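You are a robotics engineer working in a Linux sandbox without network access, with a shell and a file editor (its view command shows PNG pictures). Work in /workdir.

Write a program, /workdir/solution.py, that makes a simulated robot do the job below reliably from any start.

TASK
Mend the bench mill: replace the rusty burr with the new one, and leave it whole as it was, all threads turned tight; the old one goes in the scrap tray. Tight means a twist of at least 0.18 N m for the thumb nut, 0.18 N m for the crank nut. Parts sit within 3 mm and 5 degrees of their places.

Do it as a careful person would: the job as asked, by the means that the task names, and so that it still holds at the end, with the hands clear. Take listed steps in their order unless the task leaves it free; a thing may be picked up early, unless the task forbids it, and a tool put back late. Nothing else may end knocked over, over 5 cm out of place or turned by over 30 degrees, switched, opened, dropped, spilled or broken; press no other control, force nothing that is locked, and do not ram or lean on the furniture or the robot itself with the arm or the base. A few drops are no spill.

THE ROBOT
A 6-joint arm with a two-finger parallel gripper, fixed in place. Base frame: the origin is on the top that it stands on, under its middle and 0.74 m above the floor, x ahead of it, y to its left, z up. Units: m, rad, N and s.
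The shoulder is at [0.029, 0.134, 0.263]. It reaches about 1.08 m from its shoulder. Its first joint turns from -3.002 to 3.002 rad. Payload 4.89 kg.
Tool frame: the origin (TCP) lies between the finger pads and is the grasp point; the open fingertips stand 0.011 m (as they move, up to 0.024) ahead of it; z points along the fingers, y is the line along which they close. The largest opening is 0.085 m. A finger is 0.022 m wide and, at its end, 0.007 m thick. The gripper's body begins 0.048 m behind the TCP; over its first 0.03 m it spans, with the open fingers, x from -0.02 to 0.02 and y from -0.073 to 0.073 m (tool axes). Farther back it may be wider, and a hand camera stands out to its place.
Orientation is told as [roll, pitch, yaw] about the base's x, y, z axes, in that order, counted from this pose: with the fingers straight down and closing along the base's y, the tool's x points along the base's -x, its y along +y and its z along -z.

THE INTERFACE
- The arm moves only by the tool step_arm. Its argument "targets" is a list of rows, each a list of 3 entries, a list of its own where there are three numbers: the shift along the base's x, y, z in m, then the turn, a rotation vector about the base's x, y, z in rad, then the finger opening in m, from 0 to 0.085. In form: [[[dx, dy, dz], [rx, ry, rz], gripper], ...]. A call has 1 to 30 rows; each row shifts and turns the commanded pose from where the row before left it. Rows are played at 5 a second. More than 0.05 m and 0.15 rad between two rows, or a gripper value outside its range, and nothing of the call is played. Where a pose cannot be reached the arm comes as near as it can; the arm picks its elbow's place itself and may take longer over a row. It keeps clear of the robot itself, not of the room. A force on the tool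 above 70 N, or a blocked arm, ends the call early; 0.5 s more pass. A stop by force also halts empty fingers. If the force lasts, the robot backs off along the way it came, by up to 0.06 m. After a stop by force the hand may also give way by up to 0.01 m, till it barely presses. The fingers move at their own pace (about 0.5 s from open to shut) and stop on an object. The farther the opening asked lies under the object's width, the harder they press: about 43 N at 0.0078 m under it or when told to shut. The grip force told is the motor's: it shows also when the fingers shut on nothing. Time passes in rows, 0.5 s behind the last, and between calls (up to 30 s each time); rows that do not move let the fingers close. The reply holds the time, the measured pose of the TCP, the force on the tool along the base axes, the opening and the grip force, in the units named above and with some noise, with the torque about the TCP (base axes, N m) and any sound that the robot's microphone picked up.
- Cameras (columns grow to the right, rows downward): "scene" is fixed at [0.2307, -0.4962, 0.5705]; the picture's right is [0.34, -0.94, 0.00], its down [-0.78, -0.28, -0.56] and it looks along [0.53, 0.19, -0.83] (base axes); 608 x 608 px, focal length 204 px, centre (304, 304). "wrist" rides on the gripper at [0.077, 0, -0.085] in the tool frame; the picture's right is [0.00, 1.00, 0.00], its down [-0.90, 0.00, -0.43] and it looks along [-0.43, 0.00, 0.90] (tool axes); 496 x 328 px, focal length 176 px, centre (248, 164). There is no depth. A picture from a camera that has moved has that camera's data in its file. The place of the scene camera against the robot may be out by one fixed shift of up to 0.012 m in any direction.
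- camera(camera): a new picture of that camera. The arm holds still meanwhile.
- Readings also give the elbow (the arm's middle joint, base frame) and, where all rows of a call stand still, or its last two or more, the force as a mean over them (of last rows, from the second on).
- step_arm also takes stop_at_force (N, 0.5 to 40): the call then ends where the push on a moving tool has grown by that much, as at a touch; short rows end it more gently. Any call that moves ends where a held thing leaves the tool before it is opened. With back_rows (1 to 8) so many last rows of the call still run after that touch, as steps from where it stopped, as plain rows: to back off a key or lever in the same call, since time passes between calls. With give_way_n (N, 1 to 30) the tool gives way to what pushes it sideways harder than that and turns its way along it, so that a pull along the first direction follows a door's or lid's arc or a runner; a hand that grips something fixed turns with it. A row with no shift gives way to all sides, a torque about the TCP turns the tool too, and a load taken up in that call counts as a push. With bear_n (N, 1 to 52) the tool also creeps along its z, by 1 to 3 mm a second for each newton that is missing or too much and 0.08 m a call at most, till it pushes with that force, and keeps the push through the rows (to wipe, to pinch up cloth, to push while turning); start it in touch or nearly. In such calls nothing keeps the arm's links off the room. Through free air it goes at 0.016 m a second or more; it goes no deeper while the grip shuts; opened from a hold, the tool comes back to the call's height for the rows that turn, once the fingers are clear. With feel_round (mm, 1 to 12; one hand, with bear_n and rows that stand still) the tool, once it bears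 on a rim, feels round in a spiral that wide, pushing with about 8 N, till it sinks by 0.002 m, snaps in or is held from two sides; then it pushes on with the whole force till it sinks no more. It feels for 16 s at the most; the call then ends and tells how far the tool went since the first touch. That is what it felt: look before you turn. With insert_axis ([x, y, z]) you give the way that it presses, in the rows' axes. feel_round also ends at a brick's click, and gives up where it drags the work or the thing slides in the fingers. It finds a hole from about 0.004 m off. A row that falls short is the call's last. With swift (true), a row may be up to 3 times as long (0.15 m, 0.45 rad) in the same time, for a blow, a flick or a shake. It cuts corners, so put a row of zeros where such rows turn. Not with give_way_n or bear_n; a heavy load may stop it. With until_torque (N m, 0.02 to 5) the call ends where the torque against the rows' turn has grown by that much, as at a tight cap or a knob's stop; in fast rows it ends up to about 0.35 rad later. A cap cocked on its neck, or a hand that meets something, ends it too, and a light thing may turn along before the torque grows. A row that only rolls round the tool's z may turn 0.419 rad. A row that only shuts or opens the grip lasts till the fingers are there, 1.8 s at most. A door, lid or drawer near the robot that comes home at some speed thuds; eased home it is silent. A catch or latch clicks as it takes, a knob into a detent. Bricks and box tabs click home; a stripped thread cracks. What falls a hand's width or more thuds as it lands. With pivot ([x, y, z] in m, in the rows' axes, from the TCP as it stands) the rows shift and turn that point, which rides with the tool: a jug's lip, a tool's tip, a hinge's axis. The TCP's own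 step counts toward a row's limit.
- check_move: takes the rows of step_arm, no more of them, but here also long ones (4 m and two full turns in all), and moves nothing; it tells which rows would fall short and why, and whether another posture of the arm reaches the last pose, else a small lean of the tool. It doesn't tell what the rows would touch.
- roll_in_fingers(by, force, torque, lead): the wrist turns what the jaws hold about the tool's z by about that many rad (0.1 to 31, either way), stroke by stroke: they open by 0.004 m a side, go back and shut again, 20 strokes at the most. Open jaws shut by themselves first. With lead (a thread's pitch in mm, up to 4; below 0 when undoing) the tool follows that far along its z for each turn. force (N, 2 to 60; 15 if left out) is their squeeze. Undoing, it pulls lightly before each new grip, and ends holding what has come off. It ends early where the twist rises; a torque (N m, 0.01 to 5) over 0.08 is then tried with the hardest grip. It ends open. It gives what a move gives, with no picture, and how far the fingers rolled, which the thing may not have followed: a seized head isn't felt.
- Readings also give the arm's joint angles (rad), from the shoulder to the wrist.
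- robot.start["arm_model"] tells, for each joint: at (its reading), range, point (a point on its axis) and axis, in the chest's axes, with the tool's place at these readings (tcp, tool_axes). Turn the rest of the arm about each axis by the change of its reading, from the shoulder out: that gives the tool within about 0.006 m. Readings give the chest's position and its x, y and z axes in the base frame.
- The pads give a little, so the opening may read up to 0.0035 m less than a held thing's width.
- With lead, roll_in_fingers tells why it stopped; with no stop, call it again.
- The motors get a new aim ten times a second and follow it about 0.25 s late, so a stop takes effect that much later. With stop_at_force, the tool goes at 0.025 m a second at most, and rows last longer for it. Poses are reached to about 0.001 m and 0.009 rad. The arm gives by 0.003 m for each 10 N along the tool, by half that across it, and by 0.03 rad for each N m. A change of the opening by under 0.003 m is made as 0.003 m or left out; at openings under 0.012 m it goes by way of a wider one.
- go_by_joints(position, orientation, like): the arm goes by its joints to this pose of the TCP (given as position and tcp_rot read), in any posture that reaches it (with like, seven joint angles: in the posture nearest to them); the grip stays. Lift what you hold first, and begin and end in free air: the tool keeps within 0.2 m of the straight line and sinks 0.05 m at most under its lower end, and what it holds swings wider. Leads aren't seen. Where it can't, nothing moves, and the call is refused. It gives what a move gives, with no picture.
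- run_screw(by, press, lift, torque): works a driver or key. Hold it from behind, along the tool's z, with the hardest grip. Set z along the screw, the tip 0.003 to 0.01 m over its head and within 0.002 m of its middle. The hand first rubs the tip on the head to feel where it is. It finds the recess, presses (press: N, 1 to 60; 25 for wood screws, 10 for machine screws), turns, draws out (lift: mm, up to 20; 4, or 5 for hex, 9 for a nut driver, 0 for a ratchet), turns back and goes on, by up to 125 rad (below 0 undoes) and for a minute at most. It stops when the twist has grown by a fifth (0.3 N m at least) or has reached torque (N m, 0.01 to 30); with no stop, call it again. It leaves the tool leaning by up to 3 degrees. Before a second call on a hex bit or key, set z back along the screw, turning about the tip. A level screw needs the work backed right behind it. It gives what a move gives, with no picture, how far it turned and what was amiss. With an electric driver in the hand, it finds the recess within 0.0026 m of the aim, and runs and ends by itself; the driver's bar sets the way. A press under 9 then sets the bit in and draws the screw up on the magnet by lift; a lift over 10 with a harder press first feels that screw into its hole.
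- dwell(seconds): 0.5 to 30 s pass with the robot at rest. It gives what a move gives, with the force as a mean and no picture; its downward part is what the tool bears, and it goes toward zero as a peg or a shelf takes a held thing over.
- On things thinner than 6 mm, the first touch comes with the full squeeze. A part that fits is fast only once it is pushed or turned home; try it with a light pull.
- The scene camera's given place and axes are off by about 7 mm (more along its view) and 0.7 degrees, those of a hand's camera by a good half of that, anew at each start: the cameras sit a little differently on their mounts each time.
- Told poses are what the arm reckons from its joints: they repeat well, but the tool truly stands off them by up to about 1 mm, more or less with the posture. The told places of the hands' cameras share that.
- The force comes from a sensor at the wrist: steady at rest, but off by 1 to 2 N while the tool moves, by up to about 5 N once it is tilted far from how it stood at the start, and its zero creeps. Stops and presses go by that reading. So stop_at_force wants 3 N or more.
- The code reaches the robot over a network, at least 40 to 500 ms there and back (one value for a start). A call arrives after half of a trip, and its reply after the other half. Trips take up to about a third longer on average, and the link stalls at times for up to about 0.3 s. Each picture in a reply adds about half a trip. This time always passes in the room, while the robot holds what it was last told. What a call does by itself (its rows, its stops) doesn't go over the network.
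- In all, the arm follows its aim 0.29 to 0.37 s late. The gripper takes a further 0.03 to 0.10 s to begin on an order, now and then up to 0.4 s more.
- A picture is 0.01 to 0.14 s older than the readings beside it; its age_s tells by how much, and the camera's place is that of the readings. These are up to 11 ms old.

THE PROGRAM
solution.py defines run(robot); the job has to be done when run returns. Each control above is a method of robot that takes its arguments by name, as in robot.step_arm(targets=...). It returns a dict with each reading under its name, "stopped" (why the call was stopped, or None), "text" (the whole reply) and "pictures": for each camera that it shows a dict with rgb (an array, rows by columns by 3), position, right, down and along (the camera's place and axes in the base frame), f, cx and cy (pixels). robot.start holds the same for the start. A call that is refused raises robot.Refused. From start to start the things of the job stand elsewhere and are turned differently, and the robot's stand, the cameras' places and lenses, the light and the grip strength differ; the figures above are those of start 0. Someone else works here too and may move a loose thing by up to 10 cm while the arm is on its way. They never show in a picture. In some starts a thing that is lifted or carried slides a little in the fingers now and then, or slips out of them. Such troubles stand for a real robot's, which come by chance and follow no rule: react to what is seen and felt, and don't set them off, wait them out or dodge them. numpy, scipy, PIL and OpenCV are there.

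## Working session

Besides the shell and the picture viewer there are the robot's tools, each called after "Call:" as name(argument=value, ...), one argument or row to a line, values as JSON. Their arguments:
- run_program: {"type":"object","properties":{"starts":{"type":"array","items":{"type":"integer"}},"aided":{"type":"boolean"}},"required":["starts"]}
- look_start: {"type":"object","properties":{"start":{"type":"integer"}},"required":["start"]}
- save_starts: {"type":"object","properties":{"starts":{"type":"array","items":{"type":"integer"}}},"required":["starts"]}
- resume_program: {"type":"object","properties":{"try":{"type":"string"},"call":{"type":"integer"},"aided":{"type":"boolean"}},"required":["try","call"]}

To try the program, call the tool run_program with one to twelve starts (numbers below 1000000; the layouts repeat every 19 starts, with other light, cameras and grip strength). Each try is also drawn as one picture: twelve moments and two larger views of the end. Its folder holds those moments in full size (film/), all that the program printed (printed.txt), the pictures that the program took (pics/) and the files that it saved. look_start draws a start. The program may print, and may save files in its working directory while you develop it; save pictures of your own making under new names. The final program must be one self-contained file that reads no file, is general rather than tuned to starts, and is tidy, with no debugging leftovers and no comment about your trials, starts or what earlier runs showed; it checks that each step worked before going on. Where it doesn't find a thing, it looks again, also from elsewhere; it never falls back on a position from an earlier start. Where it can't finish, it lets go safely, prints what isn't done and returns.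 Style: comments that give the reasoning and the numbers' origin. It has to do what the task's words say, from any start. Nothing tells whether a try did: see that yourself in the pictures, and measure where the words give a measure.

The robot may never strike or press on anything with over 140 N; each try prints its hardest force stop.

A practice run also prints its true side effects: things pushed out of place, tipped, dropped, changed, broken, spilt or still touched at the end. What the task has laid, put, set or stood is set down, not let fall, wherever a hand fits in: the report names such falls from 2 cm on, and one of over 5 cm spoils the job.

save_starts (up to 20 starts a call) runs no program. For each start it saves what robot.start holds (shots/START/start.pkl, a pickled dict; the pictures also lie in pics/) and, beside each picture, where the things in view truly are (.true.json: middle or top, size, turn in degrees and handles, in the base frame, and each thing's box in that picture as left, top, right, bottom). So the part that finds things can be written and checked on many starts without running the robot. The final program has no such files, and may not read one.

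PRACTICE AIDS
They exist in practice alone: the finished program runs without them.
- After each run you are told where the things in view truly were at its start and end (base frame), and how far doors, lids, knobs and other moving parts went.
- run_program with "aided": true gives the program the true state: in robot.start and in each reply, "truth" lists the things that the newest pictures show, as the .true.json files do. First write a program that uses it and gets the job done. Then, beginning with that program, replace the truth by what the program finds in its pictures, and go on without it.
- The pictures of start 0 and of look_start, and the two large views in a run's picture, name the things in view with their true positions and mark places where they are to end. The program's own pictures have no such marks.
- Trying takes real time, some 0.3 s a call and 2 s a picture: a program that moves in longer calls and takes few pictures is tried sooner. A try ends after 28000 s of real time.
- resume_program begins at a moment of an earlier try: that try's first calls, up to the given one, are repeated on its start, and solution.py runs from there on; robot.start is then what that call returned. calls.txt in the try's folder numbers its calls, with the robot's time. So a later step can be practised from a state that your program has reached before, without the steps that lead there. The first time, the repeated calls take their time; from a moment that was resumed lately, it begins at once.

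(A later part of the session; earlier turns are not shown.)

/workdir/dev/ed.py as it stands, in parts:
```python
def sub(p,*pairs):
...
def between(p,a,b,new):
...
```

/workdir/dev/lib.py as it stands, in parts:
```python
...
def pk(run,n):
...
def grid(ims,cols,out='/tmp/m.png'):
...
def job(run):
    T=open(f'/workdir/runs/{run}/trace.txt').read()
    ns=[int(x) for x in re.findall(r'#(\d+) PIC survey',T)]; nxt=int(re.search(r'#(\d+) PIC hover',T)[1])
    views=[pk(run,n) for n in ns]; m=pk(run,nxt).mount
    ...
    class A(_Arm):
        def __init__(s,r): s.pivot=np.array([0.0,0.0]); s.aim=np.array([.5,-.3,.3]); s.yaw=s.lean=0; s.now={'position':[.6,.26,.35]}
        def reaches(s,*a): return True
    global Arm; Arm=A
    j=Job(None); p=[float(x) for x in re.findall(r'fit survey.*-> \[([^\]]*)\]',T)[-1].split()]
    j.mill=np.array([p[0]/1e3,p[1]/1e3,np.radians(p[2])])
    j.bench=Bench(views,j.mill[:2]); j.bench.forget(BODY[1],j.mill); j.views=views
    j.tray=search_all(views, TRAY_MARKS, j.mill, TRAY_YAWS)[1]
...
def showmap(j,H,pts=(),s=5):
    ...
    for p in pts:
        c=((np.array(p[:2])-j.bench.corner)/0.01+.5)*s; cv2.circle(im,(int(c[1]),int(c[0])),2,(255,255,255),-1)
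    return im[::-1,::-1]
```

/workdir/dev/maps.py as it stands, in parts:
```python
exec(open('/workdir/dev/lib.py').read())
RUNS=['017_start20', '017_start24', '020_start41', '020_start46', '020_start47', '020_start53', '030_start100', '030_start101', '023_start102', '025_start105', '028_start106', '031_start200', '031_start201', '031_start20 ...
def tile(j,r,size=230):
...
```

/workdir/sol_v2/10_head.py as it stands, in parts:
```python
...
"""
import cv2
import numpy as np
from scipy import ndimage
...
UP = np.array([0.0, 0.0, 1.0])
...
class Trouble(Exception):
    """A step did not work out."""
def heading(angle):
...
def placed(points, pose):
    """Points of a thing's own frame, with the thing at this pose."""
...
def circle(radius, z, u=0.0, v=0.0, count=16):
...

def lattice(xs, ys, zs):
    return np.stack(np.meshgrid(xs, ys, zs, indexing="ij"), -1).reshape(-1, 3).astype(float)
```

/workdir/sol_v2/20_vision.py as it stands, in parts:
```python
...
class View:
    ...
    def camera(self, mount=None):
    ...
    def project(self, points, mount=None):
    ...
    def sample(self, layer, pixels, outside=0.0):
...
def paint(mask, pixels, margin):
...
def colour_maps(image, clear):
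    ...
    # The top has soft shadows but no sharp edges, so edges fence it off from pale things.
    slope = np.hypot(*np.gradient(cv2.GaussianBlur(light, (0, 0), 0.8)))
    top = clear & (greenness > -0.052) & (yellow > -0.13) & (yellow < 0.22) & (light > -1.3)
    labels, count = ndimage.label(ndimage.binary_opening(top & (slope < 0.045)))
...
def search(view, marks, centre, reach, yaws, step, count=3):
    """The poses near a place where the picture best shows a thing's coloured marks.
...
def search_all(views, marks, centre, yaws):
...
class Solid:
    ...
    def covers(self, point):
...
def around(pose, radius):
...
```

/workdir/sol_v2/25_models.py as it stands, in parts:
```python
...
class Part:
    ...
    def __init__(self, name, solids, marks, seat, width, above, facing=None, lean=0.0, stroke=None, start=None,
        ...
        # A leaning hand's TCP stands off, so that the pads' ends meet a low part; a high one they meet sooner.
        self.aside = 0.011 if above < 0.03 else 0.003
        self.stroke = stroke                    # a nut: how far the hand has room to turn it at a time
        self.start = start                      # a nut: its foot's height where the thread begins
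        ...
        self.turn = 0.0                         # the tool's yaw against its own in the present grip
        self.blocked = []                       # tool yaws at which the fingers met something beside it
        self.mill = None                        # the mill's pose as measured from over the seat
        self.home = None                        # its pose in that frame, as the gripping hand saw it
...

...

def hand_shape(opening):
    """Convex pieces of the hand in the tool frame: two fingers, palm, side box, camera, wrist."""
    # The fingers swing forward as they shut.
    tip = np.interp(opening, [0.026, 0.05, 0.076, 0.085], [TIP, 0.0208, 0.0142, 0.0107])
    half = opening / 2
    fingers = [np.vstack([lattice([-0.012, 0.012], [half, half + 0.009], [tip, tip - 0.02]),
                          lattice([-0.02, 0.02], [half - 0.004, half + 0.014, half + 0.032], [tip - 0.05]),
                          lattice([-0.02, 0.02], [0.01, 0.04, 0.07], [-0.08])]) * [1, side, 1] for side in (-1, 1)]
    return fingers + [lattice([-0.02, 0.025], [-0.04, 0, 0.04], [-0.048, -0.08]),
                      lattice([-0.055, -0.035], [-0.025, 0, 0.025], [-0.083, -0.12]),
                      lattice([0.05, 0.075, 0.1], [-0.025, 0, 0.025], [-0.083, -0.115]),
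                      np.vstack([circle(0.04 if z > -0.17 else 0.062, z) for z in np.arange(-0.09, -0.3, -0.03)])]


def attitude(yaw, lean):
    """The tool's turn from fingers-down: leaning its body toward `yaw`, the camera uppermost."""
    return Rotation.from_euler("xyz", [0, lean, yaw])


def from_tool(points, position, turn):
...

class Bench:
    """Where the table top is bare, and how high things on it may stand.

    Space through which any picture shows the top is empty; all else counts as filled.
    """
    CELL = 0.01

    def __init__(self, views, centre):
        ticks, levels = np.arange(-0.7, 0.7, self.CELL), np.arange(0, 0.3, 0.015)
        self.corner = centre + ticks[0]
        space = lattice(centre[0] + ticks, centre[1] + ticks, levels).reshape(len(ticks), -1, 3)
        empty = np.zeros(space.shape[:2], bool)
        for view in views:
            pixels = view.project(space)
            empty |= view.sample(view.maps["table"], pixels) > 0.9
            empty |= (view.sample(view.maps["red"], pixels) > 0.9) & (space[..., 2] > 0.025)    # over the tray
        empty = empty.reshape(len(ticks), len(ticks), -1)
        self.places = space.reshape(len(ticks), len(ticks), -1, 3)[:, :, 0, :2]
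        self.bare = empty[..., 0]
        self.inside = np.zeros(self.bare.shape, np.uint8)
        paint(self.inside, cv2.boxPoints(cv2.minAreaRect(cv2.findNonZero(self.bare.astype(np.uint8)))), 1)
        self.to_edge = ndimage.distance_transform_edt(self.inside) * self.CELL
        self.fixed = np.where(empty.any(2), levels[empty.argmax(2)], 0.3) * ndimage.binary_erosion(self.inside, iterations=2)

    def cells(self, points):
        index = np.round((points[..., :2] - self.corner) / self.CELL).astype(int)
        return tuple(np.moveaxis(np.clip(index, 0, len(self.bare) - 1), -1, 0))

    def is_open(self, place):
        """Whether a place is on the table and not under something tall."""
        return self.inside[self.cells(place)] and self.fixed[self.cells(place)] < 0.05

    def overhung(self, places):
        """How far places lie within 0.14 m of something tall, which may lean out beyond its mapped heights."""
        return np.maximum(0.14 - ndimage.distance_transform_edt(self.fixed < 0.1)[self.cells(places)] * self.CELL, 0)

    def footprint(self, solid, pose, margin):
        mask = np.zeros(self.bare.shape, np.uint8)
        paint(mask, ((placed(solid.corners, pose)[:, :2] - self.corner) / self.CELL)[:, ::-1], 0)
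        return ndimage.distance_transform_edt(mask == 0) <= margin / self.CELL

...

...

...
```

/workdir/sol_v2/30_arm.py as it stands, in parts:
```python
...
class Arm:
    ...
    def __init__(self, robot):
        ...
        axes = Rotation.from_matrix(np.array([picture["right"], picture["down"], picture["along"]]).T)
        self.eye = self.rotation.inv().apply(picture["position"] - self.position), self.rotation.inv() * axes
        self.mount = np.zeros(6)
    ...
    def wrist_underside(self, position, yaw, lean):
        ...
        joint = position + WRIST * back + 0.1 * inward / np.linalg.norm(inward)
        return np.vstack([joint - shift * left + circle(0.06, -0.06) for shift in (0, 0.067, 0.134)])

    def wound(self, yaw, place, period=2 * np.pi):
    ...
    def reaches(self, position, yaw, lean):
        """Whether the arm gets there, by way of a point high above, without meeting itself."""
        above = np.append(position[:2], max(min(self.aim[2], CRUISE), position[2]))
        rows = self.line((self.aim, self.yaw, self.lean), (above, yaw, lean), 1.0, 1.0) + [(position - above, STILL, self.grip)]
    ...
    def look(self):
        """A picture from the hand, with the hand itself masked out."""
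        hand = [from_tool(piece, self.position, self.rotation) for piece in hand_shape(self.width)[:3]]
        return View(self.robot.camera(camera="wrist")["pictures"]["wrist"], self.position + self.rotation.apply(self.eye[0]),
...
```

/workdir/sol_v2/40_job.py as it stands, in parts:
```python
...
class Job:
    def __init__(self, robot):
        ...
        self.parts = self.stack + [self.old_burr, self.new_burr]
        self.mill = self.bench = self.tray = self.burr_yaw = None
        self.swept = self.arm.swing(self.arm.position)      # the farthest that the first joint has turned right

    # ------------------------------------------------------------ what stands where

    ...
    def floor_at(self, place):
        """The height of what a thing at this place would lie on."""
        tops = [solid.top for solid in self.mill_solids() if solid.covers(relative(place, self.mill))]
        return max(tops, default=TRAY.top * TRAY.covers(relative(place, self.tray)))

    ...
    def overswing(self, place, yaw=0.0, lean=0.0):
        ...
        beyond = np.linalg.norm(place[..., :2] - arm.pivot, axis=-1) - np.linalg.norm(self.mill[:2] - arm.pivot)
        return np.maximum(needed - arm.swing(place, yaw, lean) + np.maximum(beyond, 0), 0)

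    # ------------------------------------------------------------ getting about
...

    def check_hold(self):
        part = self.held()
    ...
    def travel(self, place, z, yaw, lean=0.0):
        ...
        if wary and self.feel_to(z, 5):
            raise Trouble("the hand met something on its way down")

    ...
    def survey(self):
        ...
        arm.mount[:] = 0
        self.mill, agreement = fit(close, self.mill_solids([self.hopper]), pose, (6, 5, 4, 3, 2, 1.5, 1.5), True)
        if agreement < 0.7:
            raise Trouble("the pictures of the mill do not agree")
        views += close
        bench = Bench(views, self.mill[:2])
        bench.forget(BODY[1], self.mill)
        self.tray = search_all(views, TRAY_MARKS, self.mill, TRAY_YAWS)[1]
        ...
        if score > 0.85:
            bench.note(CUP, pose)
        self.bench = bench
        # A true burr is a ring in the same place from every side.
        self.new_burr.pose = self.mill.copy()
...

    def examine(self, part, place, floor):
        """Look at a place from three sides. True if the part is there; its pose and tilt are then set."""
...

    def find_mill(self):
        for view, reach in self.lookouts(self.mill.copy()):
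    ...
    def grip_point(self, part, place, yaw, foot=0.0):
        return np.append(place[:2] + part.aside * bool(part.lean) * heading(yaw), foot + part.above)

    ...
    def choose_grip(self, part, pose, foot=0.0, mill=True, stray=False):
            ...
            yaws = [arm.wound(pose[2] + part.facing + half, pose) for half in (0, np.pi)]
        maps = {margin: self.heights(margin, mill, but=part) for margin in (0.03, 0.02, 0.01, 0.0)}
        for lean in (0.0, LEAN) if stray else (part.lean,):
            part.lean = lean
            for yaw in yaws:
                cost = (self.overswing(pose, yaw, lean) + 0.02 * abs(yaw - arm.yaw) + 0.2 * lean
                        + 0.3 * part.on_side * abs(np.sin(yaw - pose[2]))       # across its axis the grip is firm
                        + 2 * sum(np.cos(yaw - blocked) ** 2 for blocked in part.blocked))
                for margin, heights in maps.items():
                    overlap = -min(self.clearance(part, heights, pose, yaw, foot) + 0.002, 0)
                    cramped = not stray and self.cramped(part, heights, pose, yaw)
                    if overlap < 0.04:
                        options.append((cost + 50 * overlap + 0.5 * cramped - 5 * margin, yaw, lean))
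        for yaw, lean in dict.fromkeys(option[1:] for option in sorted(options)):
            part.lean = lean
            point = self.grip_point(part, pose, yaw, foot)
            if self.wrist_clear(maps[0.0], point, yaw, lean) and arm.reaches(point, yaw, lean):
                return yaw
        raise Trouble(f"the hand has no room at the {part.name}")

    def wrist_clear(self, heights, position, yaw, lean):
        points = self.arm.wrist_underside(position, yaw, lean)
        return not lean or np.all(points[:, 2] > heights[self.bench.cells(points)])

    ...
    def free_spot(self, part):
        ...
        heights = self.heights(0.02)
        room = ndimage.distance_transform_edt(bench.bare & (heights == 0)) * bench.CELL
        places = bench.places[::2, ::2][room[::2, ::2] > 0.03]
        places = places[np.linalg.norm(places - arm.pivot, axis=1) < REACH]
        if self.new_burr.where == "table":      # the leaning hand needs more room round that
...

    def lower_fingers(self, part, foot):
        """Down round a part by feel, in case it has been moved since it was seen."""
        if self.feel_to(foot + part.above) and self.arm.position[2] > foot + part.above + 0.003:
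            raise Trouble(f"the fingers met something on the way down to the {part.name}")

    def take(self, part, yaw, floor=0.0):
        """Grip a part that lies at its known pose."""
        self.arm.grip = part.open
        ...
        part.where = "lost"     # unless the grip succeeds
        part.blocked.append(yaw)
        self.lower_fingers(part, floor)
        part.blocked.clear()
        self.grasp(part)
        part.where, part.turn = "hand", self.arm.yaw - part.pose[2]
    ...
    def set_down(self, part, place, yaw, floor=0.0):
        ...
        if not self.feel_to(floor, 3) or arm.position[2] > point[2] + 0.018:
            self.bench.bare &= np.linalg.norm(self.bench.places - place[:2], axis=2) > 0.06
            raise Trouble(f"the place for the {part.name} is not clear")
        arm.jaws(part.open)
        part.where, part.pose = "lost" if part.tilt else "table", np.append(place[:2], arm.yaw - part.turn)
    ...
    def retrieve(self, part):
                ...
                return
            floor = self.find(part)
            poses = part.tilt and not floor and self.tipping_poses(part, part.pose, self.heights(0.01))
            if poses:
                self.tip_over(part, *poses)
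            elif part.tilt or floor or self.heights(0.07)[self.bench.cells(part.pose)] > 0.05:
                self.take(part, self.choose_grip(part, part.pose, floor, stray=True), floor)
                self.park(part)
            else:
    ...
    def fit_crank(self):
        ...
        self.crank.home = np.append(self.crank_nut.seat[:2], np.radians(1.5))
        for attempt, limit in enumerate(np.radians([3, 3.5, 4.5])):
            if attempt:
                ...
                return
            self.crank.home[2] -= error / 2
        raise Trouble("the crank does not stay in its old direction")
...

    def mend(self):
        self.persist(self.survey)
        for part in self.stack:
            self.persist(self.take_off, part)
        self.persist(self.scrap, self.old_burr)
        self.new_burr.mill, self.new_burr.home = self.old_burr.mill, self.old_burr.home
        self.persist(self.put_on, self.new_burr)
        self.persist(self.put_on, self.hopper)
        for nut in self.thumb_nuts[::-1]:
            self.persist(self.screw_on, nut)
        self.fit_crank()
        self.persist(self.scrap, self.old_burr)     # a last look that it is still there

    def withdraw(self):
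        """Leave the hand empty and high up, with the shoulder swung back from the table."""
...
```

```bash
cd /workdir; cat > /tmp/cal.py <<'P'
exec(open('/workdir/dev/maps.py').read())
import time
class A(_Arm):
    def __init__(s,r): s.pivot=np.array([0.06,0.0]); s.aim=np.array([.5,-.3,.3]); s.yaw=s.lean=0; s.now={'position':[.6,.26,.35]}
Arm=A
S=np.array([1e3,1e3,57.3]); rng=np.random.default_rng(int(sys.argv[1]))
def m_old(close,sol,pose):
    close[0].mount[:]=0; return fit(close,sol,pose,(6,5,4,3,2,1.5,1.5),True)
def m_wide(close,sol,pose):
    close[0].mount[:]=0; return fit(close,sol,pose,(12,10,8,6,5,4,3,2,1.5,1.5),True)
def m_views(close,sol,pose):
    m=close[0].mount; m[:]=0
    ps=np.array([best_fit([v],sol,around(pose,0.008),(6,4,3,2))[0] for v in close[1:]]); mean=ps.mean(0)
    m[:3]=np.mean([np.append((mean-q)[:2],0)@v.axes for q,v in zip(ps,close[1:])],0)
    return fit(close,sol,mean,(6,5,4,3,2,1.5,1.5),True)
def m_multi(close,sol,pose):
    # each guess: mill off by d, camera seat off so that the first picture still fits
    m=close[0].mount; res=[]
    for g in around(pose,0.008):
        m[:]=0; m[:3]=np.append((g-pose)[:2],0)@close[0].axes
        res.append((*fit(close,sol,g,(6,5,4,3,2,1.5,1.5),True),m.copy()))
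    p,q,m[:]=max(res,key=lambda r:r[1]); return p,q
M=[m_old,m_wide,m_views,m_multi]; ok=np.zeros(len(M)); n=0; tt=np.zeros(len(M))
for run in (['031_start206']+RUNS)[int(sys.argv[1])::2]:
    T=open(f'/workdir/runs/{run}/trace.txt').read(); head=T[:T.index('fit survey')]
    ns=[int(x) for x in re.findall(r'#(\d+) PIC survey',head)][-5:]
    p=[float(x) for x in re.findall(r'fit spot_mill.*-> \[([^\]]*)\]',head)[-1].split()]; pose=np.array(p)/S
    m=np.zeros(6); close=[pk(run,k) for k in ns]
    for v in close: v.mount=m
    j=Job(None); sol=j.mill_solids([j.hopper])
    if '206' in run:
        for f in M: r=f(close,sol,pose); print(f.__name__,r[0]*S,r[1],m*1e3)
    ref,q=m_multi(close,sol,pose); cams=[v.camera() for v in close]
    for t in range(4):
        e=np.r_[rng.normal(0,0.005,3),rng.normal(0,0.008,3)]
        for v,(o,a) in zip(close,cams): v.origin,v.axes=o+a@e[:3],a@Rotation.from_rotvec(e[3:]).as_matrix()
        m[:]=0; p0=j.spot_mill(close[0],ref,0.15)
        if p0 is None: print(run,'no spot',e*1e3); continue
        n+=1; row=[]
        for i,f in enumerate(M):
            t0=time.time(); p,q=f(close,sol,p0); tt[i]+=time.time()-t0; g=gap(p,ref)<0.001; ok[i]+=g; row.append('%.2f%s'%(q,'' if g else '!'))
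        if any('!' in x for x in row): print(run,e*1e3,row)
print(n,ok,tt/n)
P
(OMP_NUM_THREADS=1 python3 /tmp/cal.py 0 > /tmp/c0.txt 2>&1 &  OMP_NUM_THREADS=1 python3 /tmp/cal.py 1 > /tmp/c1.txt 2>&1; wait); cat /tmp/c0.txt /tmp/c1.txt
```

```text
m_old [ 455.15 -279.64  346.46] 0.6048053024026512 [-0.34  4.12  5.29  9.56 -5.48 -2.53]
m_wide [ 461.77 -275.19  346.48] 0.8856209150326797 [-0.05 -4.12  2.01  7.59 -6.25 -3.4 ]
m_views [ 461.76 -275.19  346.5 ] 0.8823529411764706 [-0.11 -4.15  1.95  7.42 -6.01 -3.67]
m_multi [ 461.77 -275.19  346.42] 0.8871627146361406 [ 0.07 -4.2   1.93  7.25 -6.79 -2.65]
031_start206 [  6.52   4.74  -3.52 -10.12  -4.99   0.33] ['0.63!', '0.89', '0.89', '0.89']
031_start206 [-11.63  -1.09  -6.23  -5.86  -4.35  -2.53] ['0.57!', '0.88', '0.56!', '0.88']
017_start24 [ -3.27  -0.65   3.92  11.95 -10.07  12.11] ['0.94!', '0.94!', '0.94!', '0.94!']
017_start24 [ 6.73  3.91  1.32 -2.51 11.66 15.68] ['0.64!', '0.94', '0.94', '0.94']
020_start46 [ 9.01  6.58  1.79 -9.67 -0.04  5.25] ['0.60!', '0.95', '0.95', '0.95']
020_start46 [-6.44  1.98  2.15  5.57 -9.47 -5.29] ['0.62!', '0.95', '0.95', '0.95']
020_start46 [  7.92   6.6    3.17 -17.63   0.42   5.47] ['0.52!', '0.95', '0.59!', '0.63!']
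020_start53 [ 0.25 10.01  0.94 -5.07 -3.02 -8.73] ['0.59!', '0.91', '0.91', '0.91']
020_start53 [-6.39  3.15  2.91 10.36 -6.04 13.51] ['0.58!', '0.91', '0.91!', '0.91!']
020_start53 [-1.44  7.87 -2.16 -5.88  2.    8.25] ['0.59!', '0.91', '0.91', '0.91']
030_start101 [-11.25   1.93  -2.91   0.87  -0.61   1.62] ['0.60!', '0.92', '0.91', '0.92']
025_start105 [  3.94   4.22   0.38 -11.41  -1.08  -6.16] ['0.63!', '0.93', '0.93', '0.93']
025_start105 [-7.11  1.29 -2.84 -8.24 -8.34  2.15] ['0.61!', '0.93', '0.93', '0.93']
025_start105 [-11.83   6.14   1.7    3.39   2.97   3.06] ['0.58!', '0.94', '0.93', '0.94']
031_start202 [8.24 4.59 5.33 0.38 7.33 2.97] ['0.55!', '0.91', '0.91', '0.91']
031_start202 [ -2.38   6.94   1.76  -3.79 -15.55 -10.46] ['0.57!', '0.91', '0.91', '0.91']
031_start204 [ 0.68 11.55 -3.94  4.64 -1.56  4.53] ['0.60!', '0.93', '0.93', '0.93']
031_start207 [ -0.04  -2.81  -4.34  24.53  -0.62 -16.13] ['0.57!', '0.57!', '0.57!', '0.89']
031_start207 [ -6.28  -5.91  -8.84  -7.71 -24.85  -9.14] ['0.53!', '0.53!', '0.56!', '0.56!']
031_start209 [ 6.48 -1.73  4.27 -3.91 14.09  1.59] ['0.57!', '0.88', '0.88', '0.88']
031_start209 [-1.91 12.76 -1.62 -9.77  1.62 -0.31] ['0.55!', '0.55!', '0.63!', '0.63!']
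031_start209 [ 5.33 -4.61  4.02  6.82 -5.34  1.31] ['0.58!', '0.88', '0.88', '0.88']
031_start209 [-4.15 11.73 -3.52 -3.62 -8.53 -2.77] ['0.54!', '0.60!', '0.60!', '0.88']
44 [21. 39. 36. 39.] [0.25 0.36 1.09 1.73]
017_start20 [  1.73   4.11   1.65 -10.43   7.24   3.57] ['0.63!', '0.92', '0.92', '0.92']
020_start41 [-13.56  -9.45  -0.87  -3.38   1.71   1.74] ['0.51!', '0.58!', '0.58!', '0.87']
020_start41 [10.59 -5.56 -1.89 16.34  5.17  5.3 ] ['0.55!', '0.55!', '0.60!', '0.60!']
020_start41 [-2.57 -8.24  0.84  0.87 -9.82 -5.47] ['0.51!', '0.87', '0.87', '0.87']
030_start100 [  4.38   1.28  -0.47  -2.07   8.45 -18.01] ['0.88!', '0.88!', '0.88!', '0.88!']
023_start102 [ 8.77 -0.56 -3.44  1.15 -1.53  6.82] ['0.55!', '0.87', '0.87', '0.87']
028_start106 [  7.62  -7.62 -12.33   4.94  20.38  -8.01] ['0.47!', '0.48!', '0.50!', '0.51!']
028_start106 [-6.25  2.94 -4.2  -4.05 -2.78  4.26] ['0.58!', '0.89', '0.89', '0.89']
028_start106 [ 0.03 -5.62 -5.46 11.66 -0.43 -0.43] ['0.58!', '0.89', '0.89', '0.89']
031_start201 [ 4.17 -2.95 -5.28 -7.2  -3.12 13.02] ['0.91', '0.91', '0.91', '0.91!']
031_start203 [-8.35  4.15 -2.87 -9.39  5.1  10.54] ['0.58!', '0.86', '0.86', '0.86']
031_start203 [ 2.47  0.81 -4.66 22.97  7.04 -9.11] ['0.57!', '0.86', '0.86', '0.86']
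031_start205 [  4.81 -13.56   0.21 -12.94   8.88   1.34] ['0.55!', '0.93', '0.94', '0.93']
031_start205 [ 2.74 -5.33  9.14 16.16 -8.52  2.98] ['0.61!', '0.94', '0.93', '0.93']
031_start208 [ -5.71  -3.73   1.8    3.22  -3.2  -16.15] ['0.55!', '0.87!', '0.88', '0.88']
40 [26. 35. 36. 36.] [0.25 0.36 1.11 1.73]
```

```bash
cd /workdir; python3 - <<'P'
s=open('/tmp/cal.py').read()
s=s.replace("M=[m_old,m_wide,m_views,m_multi]","""def m_wider(close,sol,pose):
    close[0].mount[:]=0; return fit(close,sol,pose,(20,16,12,10,8,6,5,4,3,2,1.5,1.5),True)
def m_search(close,sol,pose):
    m=close[0].mount; m[:]=0
    ps=np.array([search(v,j.mill_marks(),pose,0.04,[pose[2]],0.002,1)[0][1] for v in close[1:]]); mean=ps.mean(0)
    m[:3]=np.mean([np.append((mean-q)[:2],0)@v.axes for q,v in zip(ps,close[1:])],0)
    return fit(close,sol,mean,(10,8,6,5,4,3,2,1.5,1.5),True)
M=[m_wide,m_wider,m_search]""").replace("gap(p,ref)<0.001","gap(p,ref)<0.002")
open('/tmp/cal.py','w').write(s)
P
(OMP_NUM_THREADS=1 python3 /tmp/cal.py 0 > /tmp/c0.txt 2>&1 &  OMP_NUM_THREADS=1 python3 /tmp/cal.py 1 > /tmp/c1.txt 2>&1; wait); cat /tmp/c0.txt /tmp/c1.txt
```

```text
m_wide [ 461.77 -275.19  346.48] 0.8856209150326797 [-0.05 -4.12  2.01  7.59 -6.25 -3.4 ]
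m_wider [ 461.76 -275.19  346.48] 0.8872549019607843 [-0.06 -4.1   1.97  7.59 -6.22 -3.4 ]
m_search [ 461.76 -275.19  346.49] 0.8839869281045751 [-0.07 -4.18  1.9   7.3  -6.15 -3.59]
031_start207 [ -0.04  -2.81  -4.34  24.53  -0.62 -16.13] ['0.57!', '0.88', '0.88']
031_start207 [ -6.28  -5.91  -8.84  -7.71 -24.85  -9.14] ['0.53!', '0.88', '0.88']
031_start209 [-1.91 12.76 -1.62 -9.77  1.62 -0.31] ['0.55!', '0.88', '0.88']
031_start209 [-4.15 11.73 -3.52 -3.62 -8.53 -2.77] ['0.60!', '0.88', '0.88']
44 [40. 44. 44.] [0.35 0.43 0.33]
020_start41 [-13.56  -9.45  -0.87  -3.38   1.71   1.74] ['0.58!', '0.87', '0.87']
020_start41 [10.59 -5.56 -1.89 16.34  5.17  5.3 ] ['0.55!', '0.87', '0.87']
028_start106 [  7.62  -7.62 -12.33   4.94  20.38  -8.01] ['0.48!', '0.89', '0.89']
40 [37. 40. 40.] [0.35 0.43 0.33]
```

```bash
cd /workdir; python3 - <<'P'
exec(open('dev/ed.py').read())
sub('sol/10_head.py',('import cv2\n','from functools import cache\n\nimport cv2\n'),
('''def lattice(xs, ys, zs):''','''def span(low, high, step=0.008):
    return np.linspace(low, high, int(np.ceil(abs(high - low) / step)) + 1)


def lattice(xs, ys, zs):'''))
sub('sol/20_vision.py',
('''    slope = np.hypot(*np.gradient(cv2.GaussianBlur(light, (0, 0), 0.8)))
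''','''    slope = np.maximum(np.hypot(*np.gradient(cv2.GaussianBlur(light, (0, 0), 0.8))),
                       HUE * np.hypot(*np.gradient(cv2.GaussianBlur(greenness, (0, 0), 1.5))))
'''))
sub('sol/25_models.py',
('''        self.aside = 0.011 if above < 0.03 else 0.003
''','''        self.aside = 0.019 if above < 0.03 else 0.005      # times the lean's sine
'''),
('''        self.blocked = []                       # tool yaws at which the fingers met something beside it
''',''))
between('sol/25_models.py','def hand_shape','def attitude','''@cache
def hand_shape(opening):
    """Points that fill the hand's convex pieces in the tool frame: two fingers, palm, side box, camera, wrist."""
    # The fingers swing forward as they shut, and grow stouter from 20 mm behind their ends.
    tip = np.interp(opening, [0.026, 0.05, 0.076, 0.085], [TIP, 0.0208, 0.0142, 0.0107])
    half, stations = opening / 2, [-0.08, tip - 0.05, tip - 0.02]
    sections = [0.02, 0.02, 0.012], [0.01, half - 0.004, half], [0.07, half + 0.032, half + 0.009]
    finger = []
    for z in span(-0.08, tip):
        side, inner, outer = (np.interp(z, stations, section) for section in sections)
        finger.append(lattice(span(-side, side), span(inner, outer), [z]))
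    return [np.vstack(finger), np.vstack(finger) * [1, -1, 1],
            lattice(span(-0.02, 0.025), span(-0.04, 0.04), [-0.048, -0.08]),
            lattice(span(-0.055, -0.035), span(-0.025, 0.025), [-0.083, -0.12]),
            lattice(span(0.05, 0.1), span(-0.025, 0.025), [-0.083, -0.115]),
            np.vstack([circle(0.04 if z > -0.17 else 0.062, z, count=32) for z in span(-0.09, -0.27, 0.02)])]


''')
between('sol/25_models.py','class Bench:',None,'''class Bench:
    """Where the table top is bare, and how high things on it may stand.

    Space through which any picture shows the top is empty; all else counts as filled.
    It is carved in 10 mm columns, and kept in finer cells for the sake of the things whose shape is known.
    """
    CELL = 0.0025

    def __init__(self, far_views, near_views, centre):
        ticks, levels = np.arange(-0.7, 0.7, 4 * self.CELL), np.arange(0, 0.3, 0.015)
        self.corner = centre + ticks[0] - 1.5 * self.CELL
        space = lattice(centre[0] + ticks, centre[1] + ticks, levels).reshape(len(ticks), len(ticks), -1, 3)
        self.places = space[::2, ::2, 0, :2].reshape(-1, 2)     # those to try for putting things down

        def carve(views):
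            empty = np.zeros(space.shape[:3], bool)
            for view in views:
                pixels = view.project(space).reshape(len(ticks), -1, 2)
                table, tray = (view.sample(view.maps[name], pixels).reshape(empty.shape) > 0.9 for name in ("table", "red"))
                empty |= table | tray & (levels > 0.025)
            return empty.repeat(4, 0).repeat(4, 1)

        empty = carve(near_views)
        self.bare = empty[..., 0].copy()        # a far view may also see in under what overhangs
        empty |= carve(far_views)
        self.inside = np.zeros(self.bare.shape, np.uint8)
        paint(self.inside, cv2.boxPoints(cv2.minAreaRect(cv2.findNonZero(empty[..., 0].astype(np.uint8)))), 1)
        self.to_edge = self.depth(self.inside)
        self.fixed = (np.where(empty.any(2), levels[empty.argmax(2)], 0.3) * (self.to_edge > 0.015)).astype(np.float32)

    def depth(self, region):
        """How far each cell lies within a region."""
        return cv2.distanceTransform(region.astype(np.uint8), cv2.DIST_L2, 5) * self.CELL

    def cells(self, points):
        index = np.round((points[..., :2] - self.corner) / self.CELL).astype(int)
        return tuple(np.moveaxis(np.clip(index, 0, len(self.bare) - 1), -1, 0))

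    def is_open(self, place):
        """Whether a place is on the table and not under something tall."""
        return self.inside[self.cells(place)] and self.fixed[self.cells(place)] < 0.05

    def overhung(self, places):
        """How far places lie within 0.14 m of something tall, which may lean out beyond its mapped heights."""
        return np.maximum(0.14 - self.depth(self.fixed < 0.1)[self.cells(places)], 0)

    def footprint(self, solid, pose):
        mask = np.zeros(self.bare.shape, np.uint8)
        paint(mask, ((placed(solid.corners, pose)[:, :2] - self.corner) / self.CELL)[:, ::-1], 0)
        return mask > 0

    def forget(self, solid, pose):
        """Take a known thing, and the fringe that it hid, out of the fixed heights."""
        self.fixed[self.depth(~self.footprint(solid, pose)) < 0.03] = 0

    def heights(self, things, margin):
        """The fixed heights with these (solids, pose) added, all widened by a margin."""
        heights = self.fixed.copy()
        for solids, pose in things:
            for solid in solids:
                heights[self.footprint(solid, pose) & (heights < solid.top)] = solid.top
        radius = int(round(margin / self.CELL))
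        return cv2.dilate(heights, cv2.getStructuringElement(cv2.MORPH_ELLIPSE, (2 * radius + 1,) * 2))
''')
sub('sol/30_arm.py',
('''        return np.vstack([joint - shift * left + circle(0.06, -0.06) for shift in (0, 0.067, 0.134)])
''','''        points = joint + placed(lattice(span(-0.19, 0.06), span(-0.055, 0.055), [-0.06]), (0, 0, np.arctan2(*left[1::-1])))
        return points[np.linalg.norm(points[:, :2] - self.pivot, axis=1) > 0.2]     # nearer in stands the robot itself
'''),
('max(min(self.aim[2], CRUISE), position[2])','max(CRUISE, position[2])'),
('hand_shape(self.width)[:3]','hand_shape(round(self.width, 3))[:3]'))
f='sol/40_job.py'
sub(f,
('''        self.mill = self.bench = self.tray = self.burr_yaw = None
''','''        self.mill = self.bench = self.tray = self.burr_yaw = None
        self.crowded = False    # whether something tall stands within the shoulder's sweep
        self.blocked = []       # places and tool yaws at which the hand met something on its way down
'''),
('''        """The height of what a thing at this place would lie on."""
        tops = [solid.top for solid in self.mill_solids() if solid.covers(relative(place, self.mill))]
''','''        """The height of what a thing at this place would lie on; the mill's narrow foot does not count."""
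        tops = [solid.top for solid in self.mill_solids() if solid is not BODY[1] and solid.covers(relative(place, self.mill))]
'''),
('''        return np.maximum(needed - arm.swing(place, yaw, lean) + np.maximum(beyond, 0), 0)
''','''        return self.crowded * np.maximum(needed - arm.swing(place, yaw, lean) + np.maximum(beyond, 0), 0)
'''),
('''    def check_hold(self):''','''    def balk(self, why):
        self.blocked.append((self.arm.aim[:2], self.arm.yaw))
        raise Trouble(why)

    def check_hold(self):'''),
('''            raise Trouble("the hand met something on its way down")''','''            self.balk("the hand met something on its way down")'''),
('''        self.mill, agreement = fit(close, self.mill_solids([self.hopper]), pose, (6, 5, 4, 3, 2, 1.5, 1.5), True)
''','''        # An error of the camera's seat can put two opposite views 20 px apart.
        self.mill, agreement = fit(close, self.mill_solids([self.hopper]), pose, np.geomspace(20, 1.2, 13), True)
'''),
('''        views += close
        bench = Bench(views, self.mill[:2])
''','''        bench = Bench(views, close, self.mill[:2])
        views += close
'''),
('''            bench.note(CUP, pose)
        self.bench = bench
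''','''            bench.fixed = bench.heights([([CUP], pose)], 0.0)
        self.bench = bench
        self.crowded = bench.fixed[bench.cells(lattice([0.24, 0.29], span(-0.2, 0.1), [0])[:, :2] + arm.pivot)].max() > 0.1
'''))
between(f,'    def examine(','    def find_mill(','''    def examine(self, part, place):
        """Look at a place from three sides. Gives an (agreement, tilt, pose) for each way that the part may lie there."""
        arm, floor, views, readings = self.arm, self.floor_at(place), [], []
        yaws = arm.swing(place) + np.radians([-120, 0, 120])
        z = max(floor + 0.08, self.clear_level((*place[:2], yaws[0], 0), (*place[:2], yaws[-1], 0)))
        if not arm.reaches(np.append(place[:2], z), yaws[1], 0.0):
            return []
        try:
            for yaw in yaws:
                self.travel(place, z, yaw)
                views.append(arm.look())
        except Trouble:     # the hand cannot get there, but other places are still worth a look
            return []
        for tilt in part.tilts:
            part.lie(tilt)
            reach = 0.02 + (KNOB if part is self.crank else 0)
            found = [pose for view in views for _, pose in self.sightings(part, view, place, reach, floor)[:1]]
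            if found and part.facing is None:
                # A blob's errors cancel over the three sides, but it does not tell which way a nut points.
                found = [np.mean(found, 0) + turn * UP for turn in np.radians(np.arange(0, 360 if part.on_side else 1, 30))]
            if found:
                guesses = np.vstack([around(pose, 0.002) for pose in found])
                pose, agreement = best_fit(views, raised(part.solids, floor), guesses, (5, 3, 2, 1.5))
                if abs(self.floor_at(pose) - floor) < 0.005:
                    readings.append((agreement, tilt, pose))
        part.lie(0.0)
        return readings

    def candidates(self, part):
        """Places on the table, the mill's deck and the hopper's plate where a stray part may lie, each once."""
        tried = []
        for view, reach in self.lookouts(part.pose.copy()):
            found = []
            for tilt in part.tilts if part is self.crank else [0.0]:
                part.lie(tilt)
                found += self.sightings(part, view, part.pose, reach, 0.0)
                for level in (BODY[0].top, self.thumb_nuts[0].seat[2]):
                    found += self.sightings(part, view, self.mill, 0.1, level)
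            part.lie(0.0)
            fresh = [place for _, place in sorted(found, key=lambda sighting: -sighting[0])
                     if all(np.linalg.norm(place[:2] - old[:2]) > 0.015 for old in tried)]
            tried += fresh[:3]
            yield from fresh[:3]

    def find(self, part):
        """Set a stray part's pose and tilt. False if no way of lying fits well, as when it leans on something."""
        readings, sure = [], []
        for place in self.candidates(part):
            readings += self.examine(part, place)
            # Upright is the one reading that lets the job go on, so it needs the most proof.
            sure = [reading for reading in readings if reading[0] > (0.62 if reading[1] else 0.75)]
            if sure:
                break
        agreement, tilt, pose = max(sure or readings, key=lambda reading: reading[0], default=(0, 0, None))
        if agreement > 0.55:
            part.pose = pose
            part.lie(tilt)
            return bool(sure)
        if part.mill is not None and np.linalg.norm(part.pose[:2] - placed(part.seat, self.mill)[:2]) < 0.015:
            part.where = "mill"
            raise Trouble(f"the {part.name} lies nowhere loose, so it has dropped onto its post")
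        raise Trouble(f"the {part.name} is nowhere to be seen")

''')
sub(f,
('part.aside * bool(part.lean) * heading(yaw)','part.aside * np.sin(part.lean) * heading(yaw)'),
('''        for lean in (0.0, LEAN) if stray else (part.lean,):
            part.lean = lean
            for yaw in yaws:
                cost = (self.overswing(pose, yaw, lean) + 0.02 * abs(yaw - arm.yaw) + 0.2 * lean
                        + 0.3 * part.on_side * abs(np.sin(yaw - pose[2]))       # across its axis the grip is firm
                        + 2 * sum(np.cos(yaw - blocked) ** 2 for blocked in part.blocked))
                for margin, heights in maps.items():
                    overlap = -min(self.clearance(part, heights, pose, yaw, foot) + 0.002, 0)
                    cramped = not stray and self.cramped(part, heights, pose, yaw)
                    if overlap < 0.04:
                        options.append((cost + 50 * overlap + 0.5 * cramped - 5 * margin, yaw, lean))
        for yaw, lean in dict.fromkeys(option[1:] for option in sorted(options)):
            part.lean = lean
            point = self.grip_point(part, pose, yaw, foot)
            if self.wrist_clear(maps[0.0], point, yaw, lean) and arm.reaches(point, yaw, lean):
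                return yaw
''','''        blocked = np.array([yaw for place, yaw in self.blocked if np.linalg.norm(place - pose[:2]) < 0.03])
        for lean in (0.0, LEAN / 2, -LEAN / 2, LEAN) if stray else (part.lean,):
            part.lean = lean
            for yaw in yaws:
                point = self.grip_point(part, pose, yaw, foot)
                if lean and not self.wrist_clear(maps[0.0], point, yaw, lean):
                    continue
                cost = (self.overswing(pose, yaw, lean) + 0.02 * abs(yaw - arm.yaw) + 0.2 * abs(lean)
                        + 0.3 * part.on_side * abs(np.sin(yaw - pose[2]))       # across its axis the grip is firm
                        + np.sum(np.cos(yaw - blocked) ** 2))
                for margin, heights in maps.items():
                    overlap = -min(self.clearance(part, heights, pose, yaw, foot) + 0.002, 0)
                    tight = not stray and self.cramped(part, heights, pose, yaw) or not self.wrist_clear(heights, point, yaw, lean)
                    if overlap < 0.04:
                        options.append((cost + 50 * overlap + 0.5 * tight - 5 * margin, yaw, lean))
        for yaw, lean in dict.fromkeys(option[1:] for option in sorted(options)):
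            part.lean = lean
            if arm.reaches(self.grip_point(part, pose, yaw, foot), yaw, lean):
                return yaw
'''),
('maps = {margin: self.heights(margin, mill, but=part) for margin in (0.03, 0.02, 0.01, 0.0)}','maps = {margin: self.heights(margin, mill, but=part) for margin in (0.03, 0.02, 0.01, 0.005, 0.0)}'),
('''        return not lean or np.all(points[:, 2] > heights[self.bench.cells(points)])''','''        return np.all(points[:, 2] > heights[self.bench.cells(points)])'''),
('''        room = ndimage.distance_transform_edt(bench.bare & (heights == 0)) * bench.CELL
        places = bench.places[::2, ::2][room[::2, ::2] > 0.03]
''','''        room = bench.depth(bench.bare & (heights == 0))
        places = bench.places[room[bench.cells(bench.places)] > 0.03]
'''),
('''    def lower_fingers(self, part, foot):
        """Down round a part by feel, in case it has been moved since it was seen."""
        if self.feel_to(foot + part.above) and self.arm.position[2] > foot + part.above + 0.003:
            raise Trouble(f"the fingers met something on the way down to the {part.name}")

    def take(self, part, yaw, floor=0.0):
''','''    def lower_fingers(self, part, foot, slack=0.003):
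        """Down round a part by feel, in case it has been moved since it was seen."""
        if self.feel_to(foot + part.above) and self.arm.position[2] > foot + part.above + slack:
            self.balk(f"the fingers met something on the way down to the {part.name}")

    def take(self, part, yaw, floor=0.0, slack=0.003):
'''),
('''        part.blocked.append(yaw)
        self.lower_fingers(part, floor)
        part.blocked.clear()
''','''        self.lower_fingers(part, floor, slack)
'''),
('''            self.bench.bare &= np.linalg.norm(self.bench.places - place[:2], axis=2) > 0.06
            raise Trouble(f"the place for the {part.name} is not clear")
''','''            self.bench.places = self.bench.places[np.linalg.norm(self.bench.places - place[:2], axis=1) > 0.06]
            self.balk(f"the place for the {part.name} is not clear")
'''),
('''            floor = self.find(part)
            poses = part.tilt and not floor and self.tipping_poses(part, part.pose, self.heights(0.01))
            if poses:
                self.tip_over(part, *poses)
            elif part.tilt or floor or self.heights(0.07)[self.bench.cells(part.pose)] > 0.05:
                self.take(part, self.choose_grip(part, part.pose, floor, stray=True), floor)
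''','''            sure, floor = self.find(part), self.floor_at(part.pose)
            poses = sure and part.tilt and not floor and self.tipping_poses(part, part.pose, self.heights(0.01))
            if poses:
                self.tip_over(part, *poses)
            elif not sure or part.tilt or floor or self.heights(0.07)[self.bench.cells(part.pose)] > 0.05:
                # The fingers may come to rest on the mill's foot, 10 mm up, and still get a grip.
                self.take(part, self.choose_grip(part, part.pose, floor, stray=True), floor, 0.012)
'''),
('np.radians([3, 3.5, 4.5])','np.radians([3, 3.5, 4, 4.5, 4.5])'),
('self.crank.home[2] -= error / 2','self.crank.home[2] -= error / 3      # the drag varies from try to try'),
('''    def mend(self):
        self.persist(self.survey)
        for part in self.stack:
            self.persist(self.take_off, part)
        self.persist(self.scrap, self.old_burr)
        self.new_burr.mill, self.new_burr.home = self.old_burr.mill, self.old_burr.home
''','''    def strip(self):
        """Take the stack off. A part that is lost may lie under the hopper, so the rest comes off first."""
        for part in self.stack:
            try:
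                self.persist(self.take_off, part)
            except Trouble:
                if part.where != "lost":
                    raise
        for part in self.stack:
            self.persist(self.take_off, part)

    def rebuild(self):
        self.persist(self.scrap, self.old_burr)
        self.new_burr.mill, self.new_burr.home = self.old_burr.mill, self.old_burr.home
'''),
('''    def withdraw(self):''','''    def mend(self):
        self.persist(self.survey)
        self.strip()
        try:
            self.rebuild()
        except Trouble:     # something may have fallen into the works
            self.persist(self.recover)
            self.strip()
            self.rebuild()

    def withdraw(self):'''))
sub('dev/lib.py',("j.bench=Bench(views,j.mill[:2]); j.bench.forget(BODY[1],j.mill); j.views=views",
"j.bench=Bench(views[:-5],views[-5:],j.mill[:2]); j.bench.forget(BODY[1],j.mill); j.views=views; b=j.bench; j.crowded=b.fixed[b.cells(lattice([0.24,0.29],span(-0.2,0.1),[0])[:,:2]+j.arm.pivot)].max()>0.1"),
("s.pivot=np.array([0.0,0.0])","s.pivot=np.array([0.06,0.0])"),("/0.01+.5)*s","/Bench.CELL+.5)*s"))
P
cat > /tmp/mp.py <<'P'
exec(open('/workdir/dev/maps.py').read())
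HUE=float(sys.argv[1]); ims=[]
for r in RUNS:
    j=job(r); im=tile(j,r+(' C' if j.crowded else '')); b=cv2.resize((j.bench.bare|(j.bench.fixed>0)|(j.bench.inside==0)).astype(np.uint8),(230,230),interpolation=0)[::-1,::-1]; im[b==0]=(0,0,0); ims.append(im)
grid(ims,7)
P
python3 /tmp/mp.py 5
```

```text
(no output)
```

View /tmp/m.png

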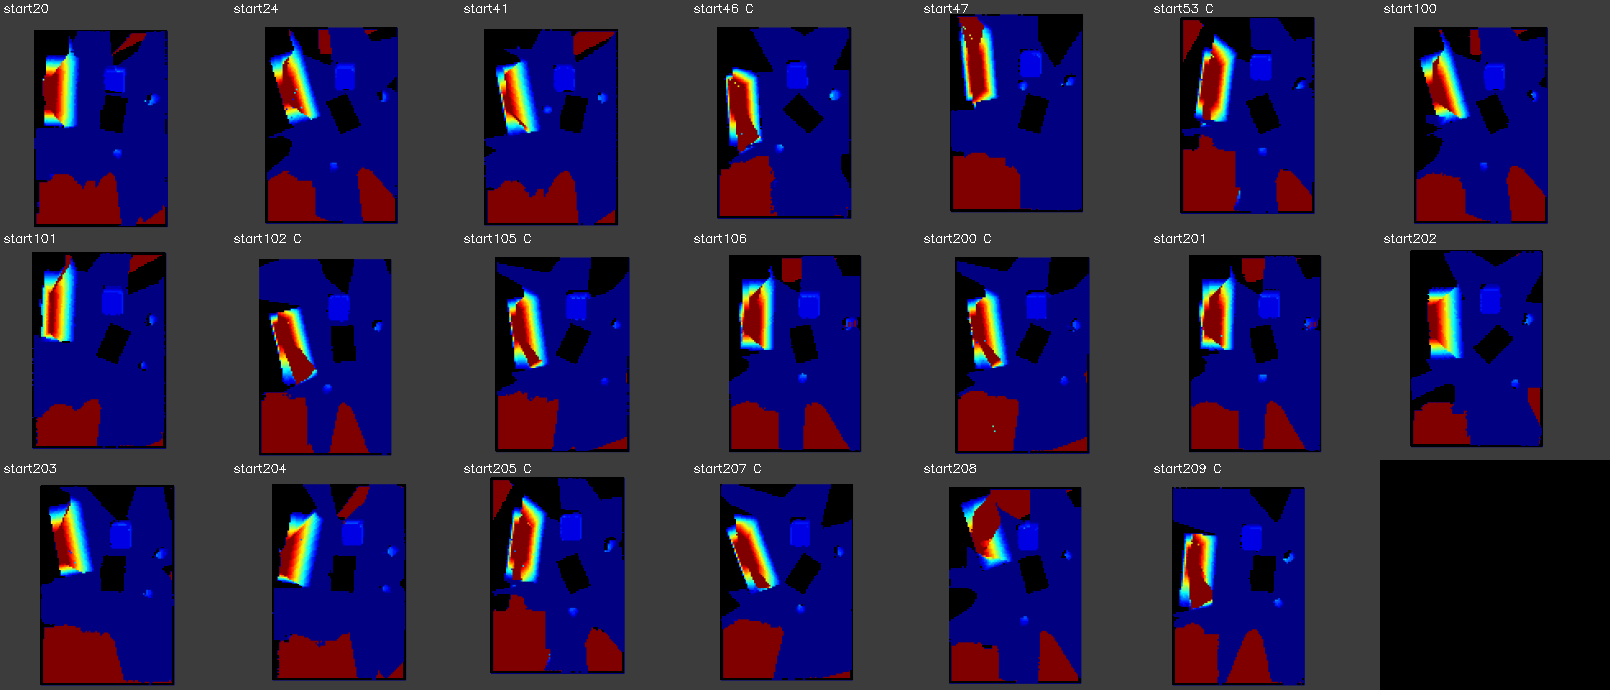

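```bash
cd /workdir; cat > /tmp/det.py <<'P'
exec(open('/workdir/dev/maps.py').read())
HUE=float(sys.argv[1]); R={k:[] for k in ('mill first','mill close','burr','cup','nut near','nut far','nut far rank','hopper','bare mill')}
for r in RUNS:
    j=job(r); T=open(f'/workdir/runs/{r}/trace.txt').read()
    def sc(v,marks,p,yaws,step): return search(v,marks,p,0.015,yaws,step,1)[0][0]
    R['mill first'].append(max(sc(v,j.mill_marks(),j.mill,[j.mill[2]],0.004) for v in j.views[:-6])); R['mill close'].append(sc(j.views[-5],j.mill_marks(),j.mill,[j.mill[2]],0.004))
    rings=sorted([search(v,BURR_MARKS,j.mill,0.6,[0],0.002,1)[0] for v in j.views],key=lambda f:-f[0]); R['burr'].append(sum(s>0.75 and gap(p,rings[0][1])<0.015 for s,p in rings)); R['cup'].append(search_all(j.views,CUP_MARKS,j.mill,[0])[0])
    g=re.findall(r'#(\d+) PIC pick<screw_on.*\n\s+search \S+ \[\(\S+ \[(\S+), (\S+),',T)
    if g and r not in('030_start100','030_start101'):
        n,x,y=g[-1]; p=np.array([float(x)/1e3,float(y)/1e3,0]); R['nut near'].append(sc(pk(r,int(n)),nut_marks('dark'),p,[0],0.002))
    g=re.findall(r'#(\d+) PIC pick<put_on.*\n\s+search \S+ \[\(\S+ \[(\S+), (\S+), (\S+)\]',T)
    if len(g)>=3:
        n,x,y,a=g[-2] ; p=np.array([float(x)/1e3,float(y)/1e3,0]); R['hopper'].append(sc(pk(r,int(n)),HOPPER_MARKS,p,[float(a)/57.3],0.002))
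    g=re.findall(r'#(\d+) PIC hover<put_on',T)
    if len(g)>1: R['bare mill'].append(sc(pk(r,int(g[1])),DECK_MARKS+BARE_MARKS,j.mill,[j.mill[2]],0.004))
for r in ('030_start100','030_start101','027_start100','027_start101','028_start106','028_start8'):
    T=open(f'/workdir/runs/{r}/trace.txt').read()
    for n in re.findall(r'#(\d+) PIC look_at',T)[:14]:
        v=pk(r,int(n))
        for o in v.truth:
            if o['name']=='crank nut' and o['centre'][2]<0.02 and np.linalg.norm(np.array(o['centre'][:2])-v.origin[:2])<0.3:
                p=np.array(o['centre']); R['nut far'].append(search(v,nut_marks('dark'),p,0.008,[0],0.002,1)[0][0])
for k,v in R.items(): print(k,np.round(v,2))
P
(OMP_NUM_THREADS=1 python3 /tmp/det.py 0 > /tmp/c0.txt 2>&1 &  OMP_NUM_THREADS=1 python3 /tmp/det.py 5 > /tmp/c1.txt 2>&1; wait); paste -d'\n' /tmp/c0.txt /tmp/c1.txt
```

```text
mill first [0.72 0.71 0.65 0.94 0.91 0.92 0.76 0.73 0.61 0.67 0.74 0.68 0.77 0.74 0.65 0.81 0.96 0.61 0.68 0.64]
mill first [0.79 0.71 0.65 0.94 0.91 0.92 0.76 0.78 0.61 0.67 0.77 0.68 0.77 0.79 0.65 0.81 0.96 0.61 0.68 0.64]
mill close [0.94 0.95 0.91 0.95 0.92 0.92 0.94 0.86 0.94 0.87 0.94 0.9  0.93 0.88 0.93 0.93 0.94 0.8  0.9  0.95]
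mill close [0.94 0.95 0.91 0.95 0.93 0.92 0.94 0.86 0.94 0.91 0.94 0.91 0.93 0.88 0.93 0.93 0.94 0.84 0.9  0.95]
burr [3 4 6 2 6 4 4 5 4 4 4 4 4 2 4 4 4 4 4 4]
burr [3 4 6 2 6 4 4 5 4 4 4 4 3 2 4 4 4 4 4 4]
cup [0.98 0.97 1.   1.   0.99 1.   0.99 0.99 1.   1.   1.   1.   1.   1.   1.   0.98 0.99 1.   0.99 0.99]
cup [0.97 0.97 1.   0.97 0.98 1.   0.98 0.99 1.   1.   1.   1.   1.   1.   0.99 0.96 0.98 1.   0.99 0.98]
nut near [0.97 1.   0.98 1.   0.99 1.   1.   1.   0.99 1.   1.   0.96 0.98]
nut near [0.97 1.   0.98 1.   0.99 1.   1.   1.   0.99 1.   1.   0.96 0.98]
nut far [0.9  0.95 1.   0.96 0.98 1.   1.   1.   1.   1.   0.97 1.   0.85 1.   1.   0.97 1.   0.86 1.   1.   0.97 1.   1.   1.   0.97 1.   0.98 1.   1.   1.   1.  ]
nut far [0.9  0.95 1.   0.96 0.98 1.   1.   1.   1.   1.   0.97 1.   0.85 1.   1.   0.97 1.   0.86 1.   1.   0.97 1.   1.   1.   0.97 1.   0.98 1.   1.   1.   1.  ]
nut far rank []
nut far rank []
hopper [0.   0.   0.   0.   0.87 0.87 0.84 0.   0.87 0.85 0.85 0.78 0.87 0.83 0.02 0.8 ]
hopper [0.   0.   0.   0.   0.87 0.87 0.84 0.   0.87 0.85 0.85 0.78 0.87 0.83 0.02 0.8 ]
bare mill [0.82 0.87 0.87 0.9  0.86 0.87 0.29 0.71 0.58 0.21 0.87 0.82 0.86 0.5  0.87 0.87]
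bare mill [0.82 0.87 0.87 0.91 0.95 0.88 0.87 0.71 0.61 0.87 0.87 0.82 0.88 0.53 0.86 0.87]
```

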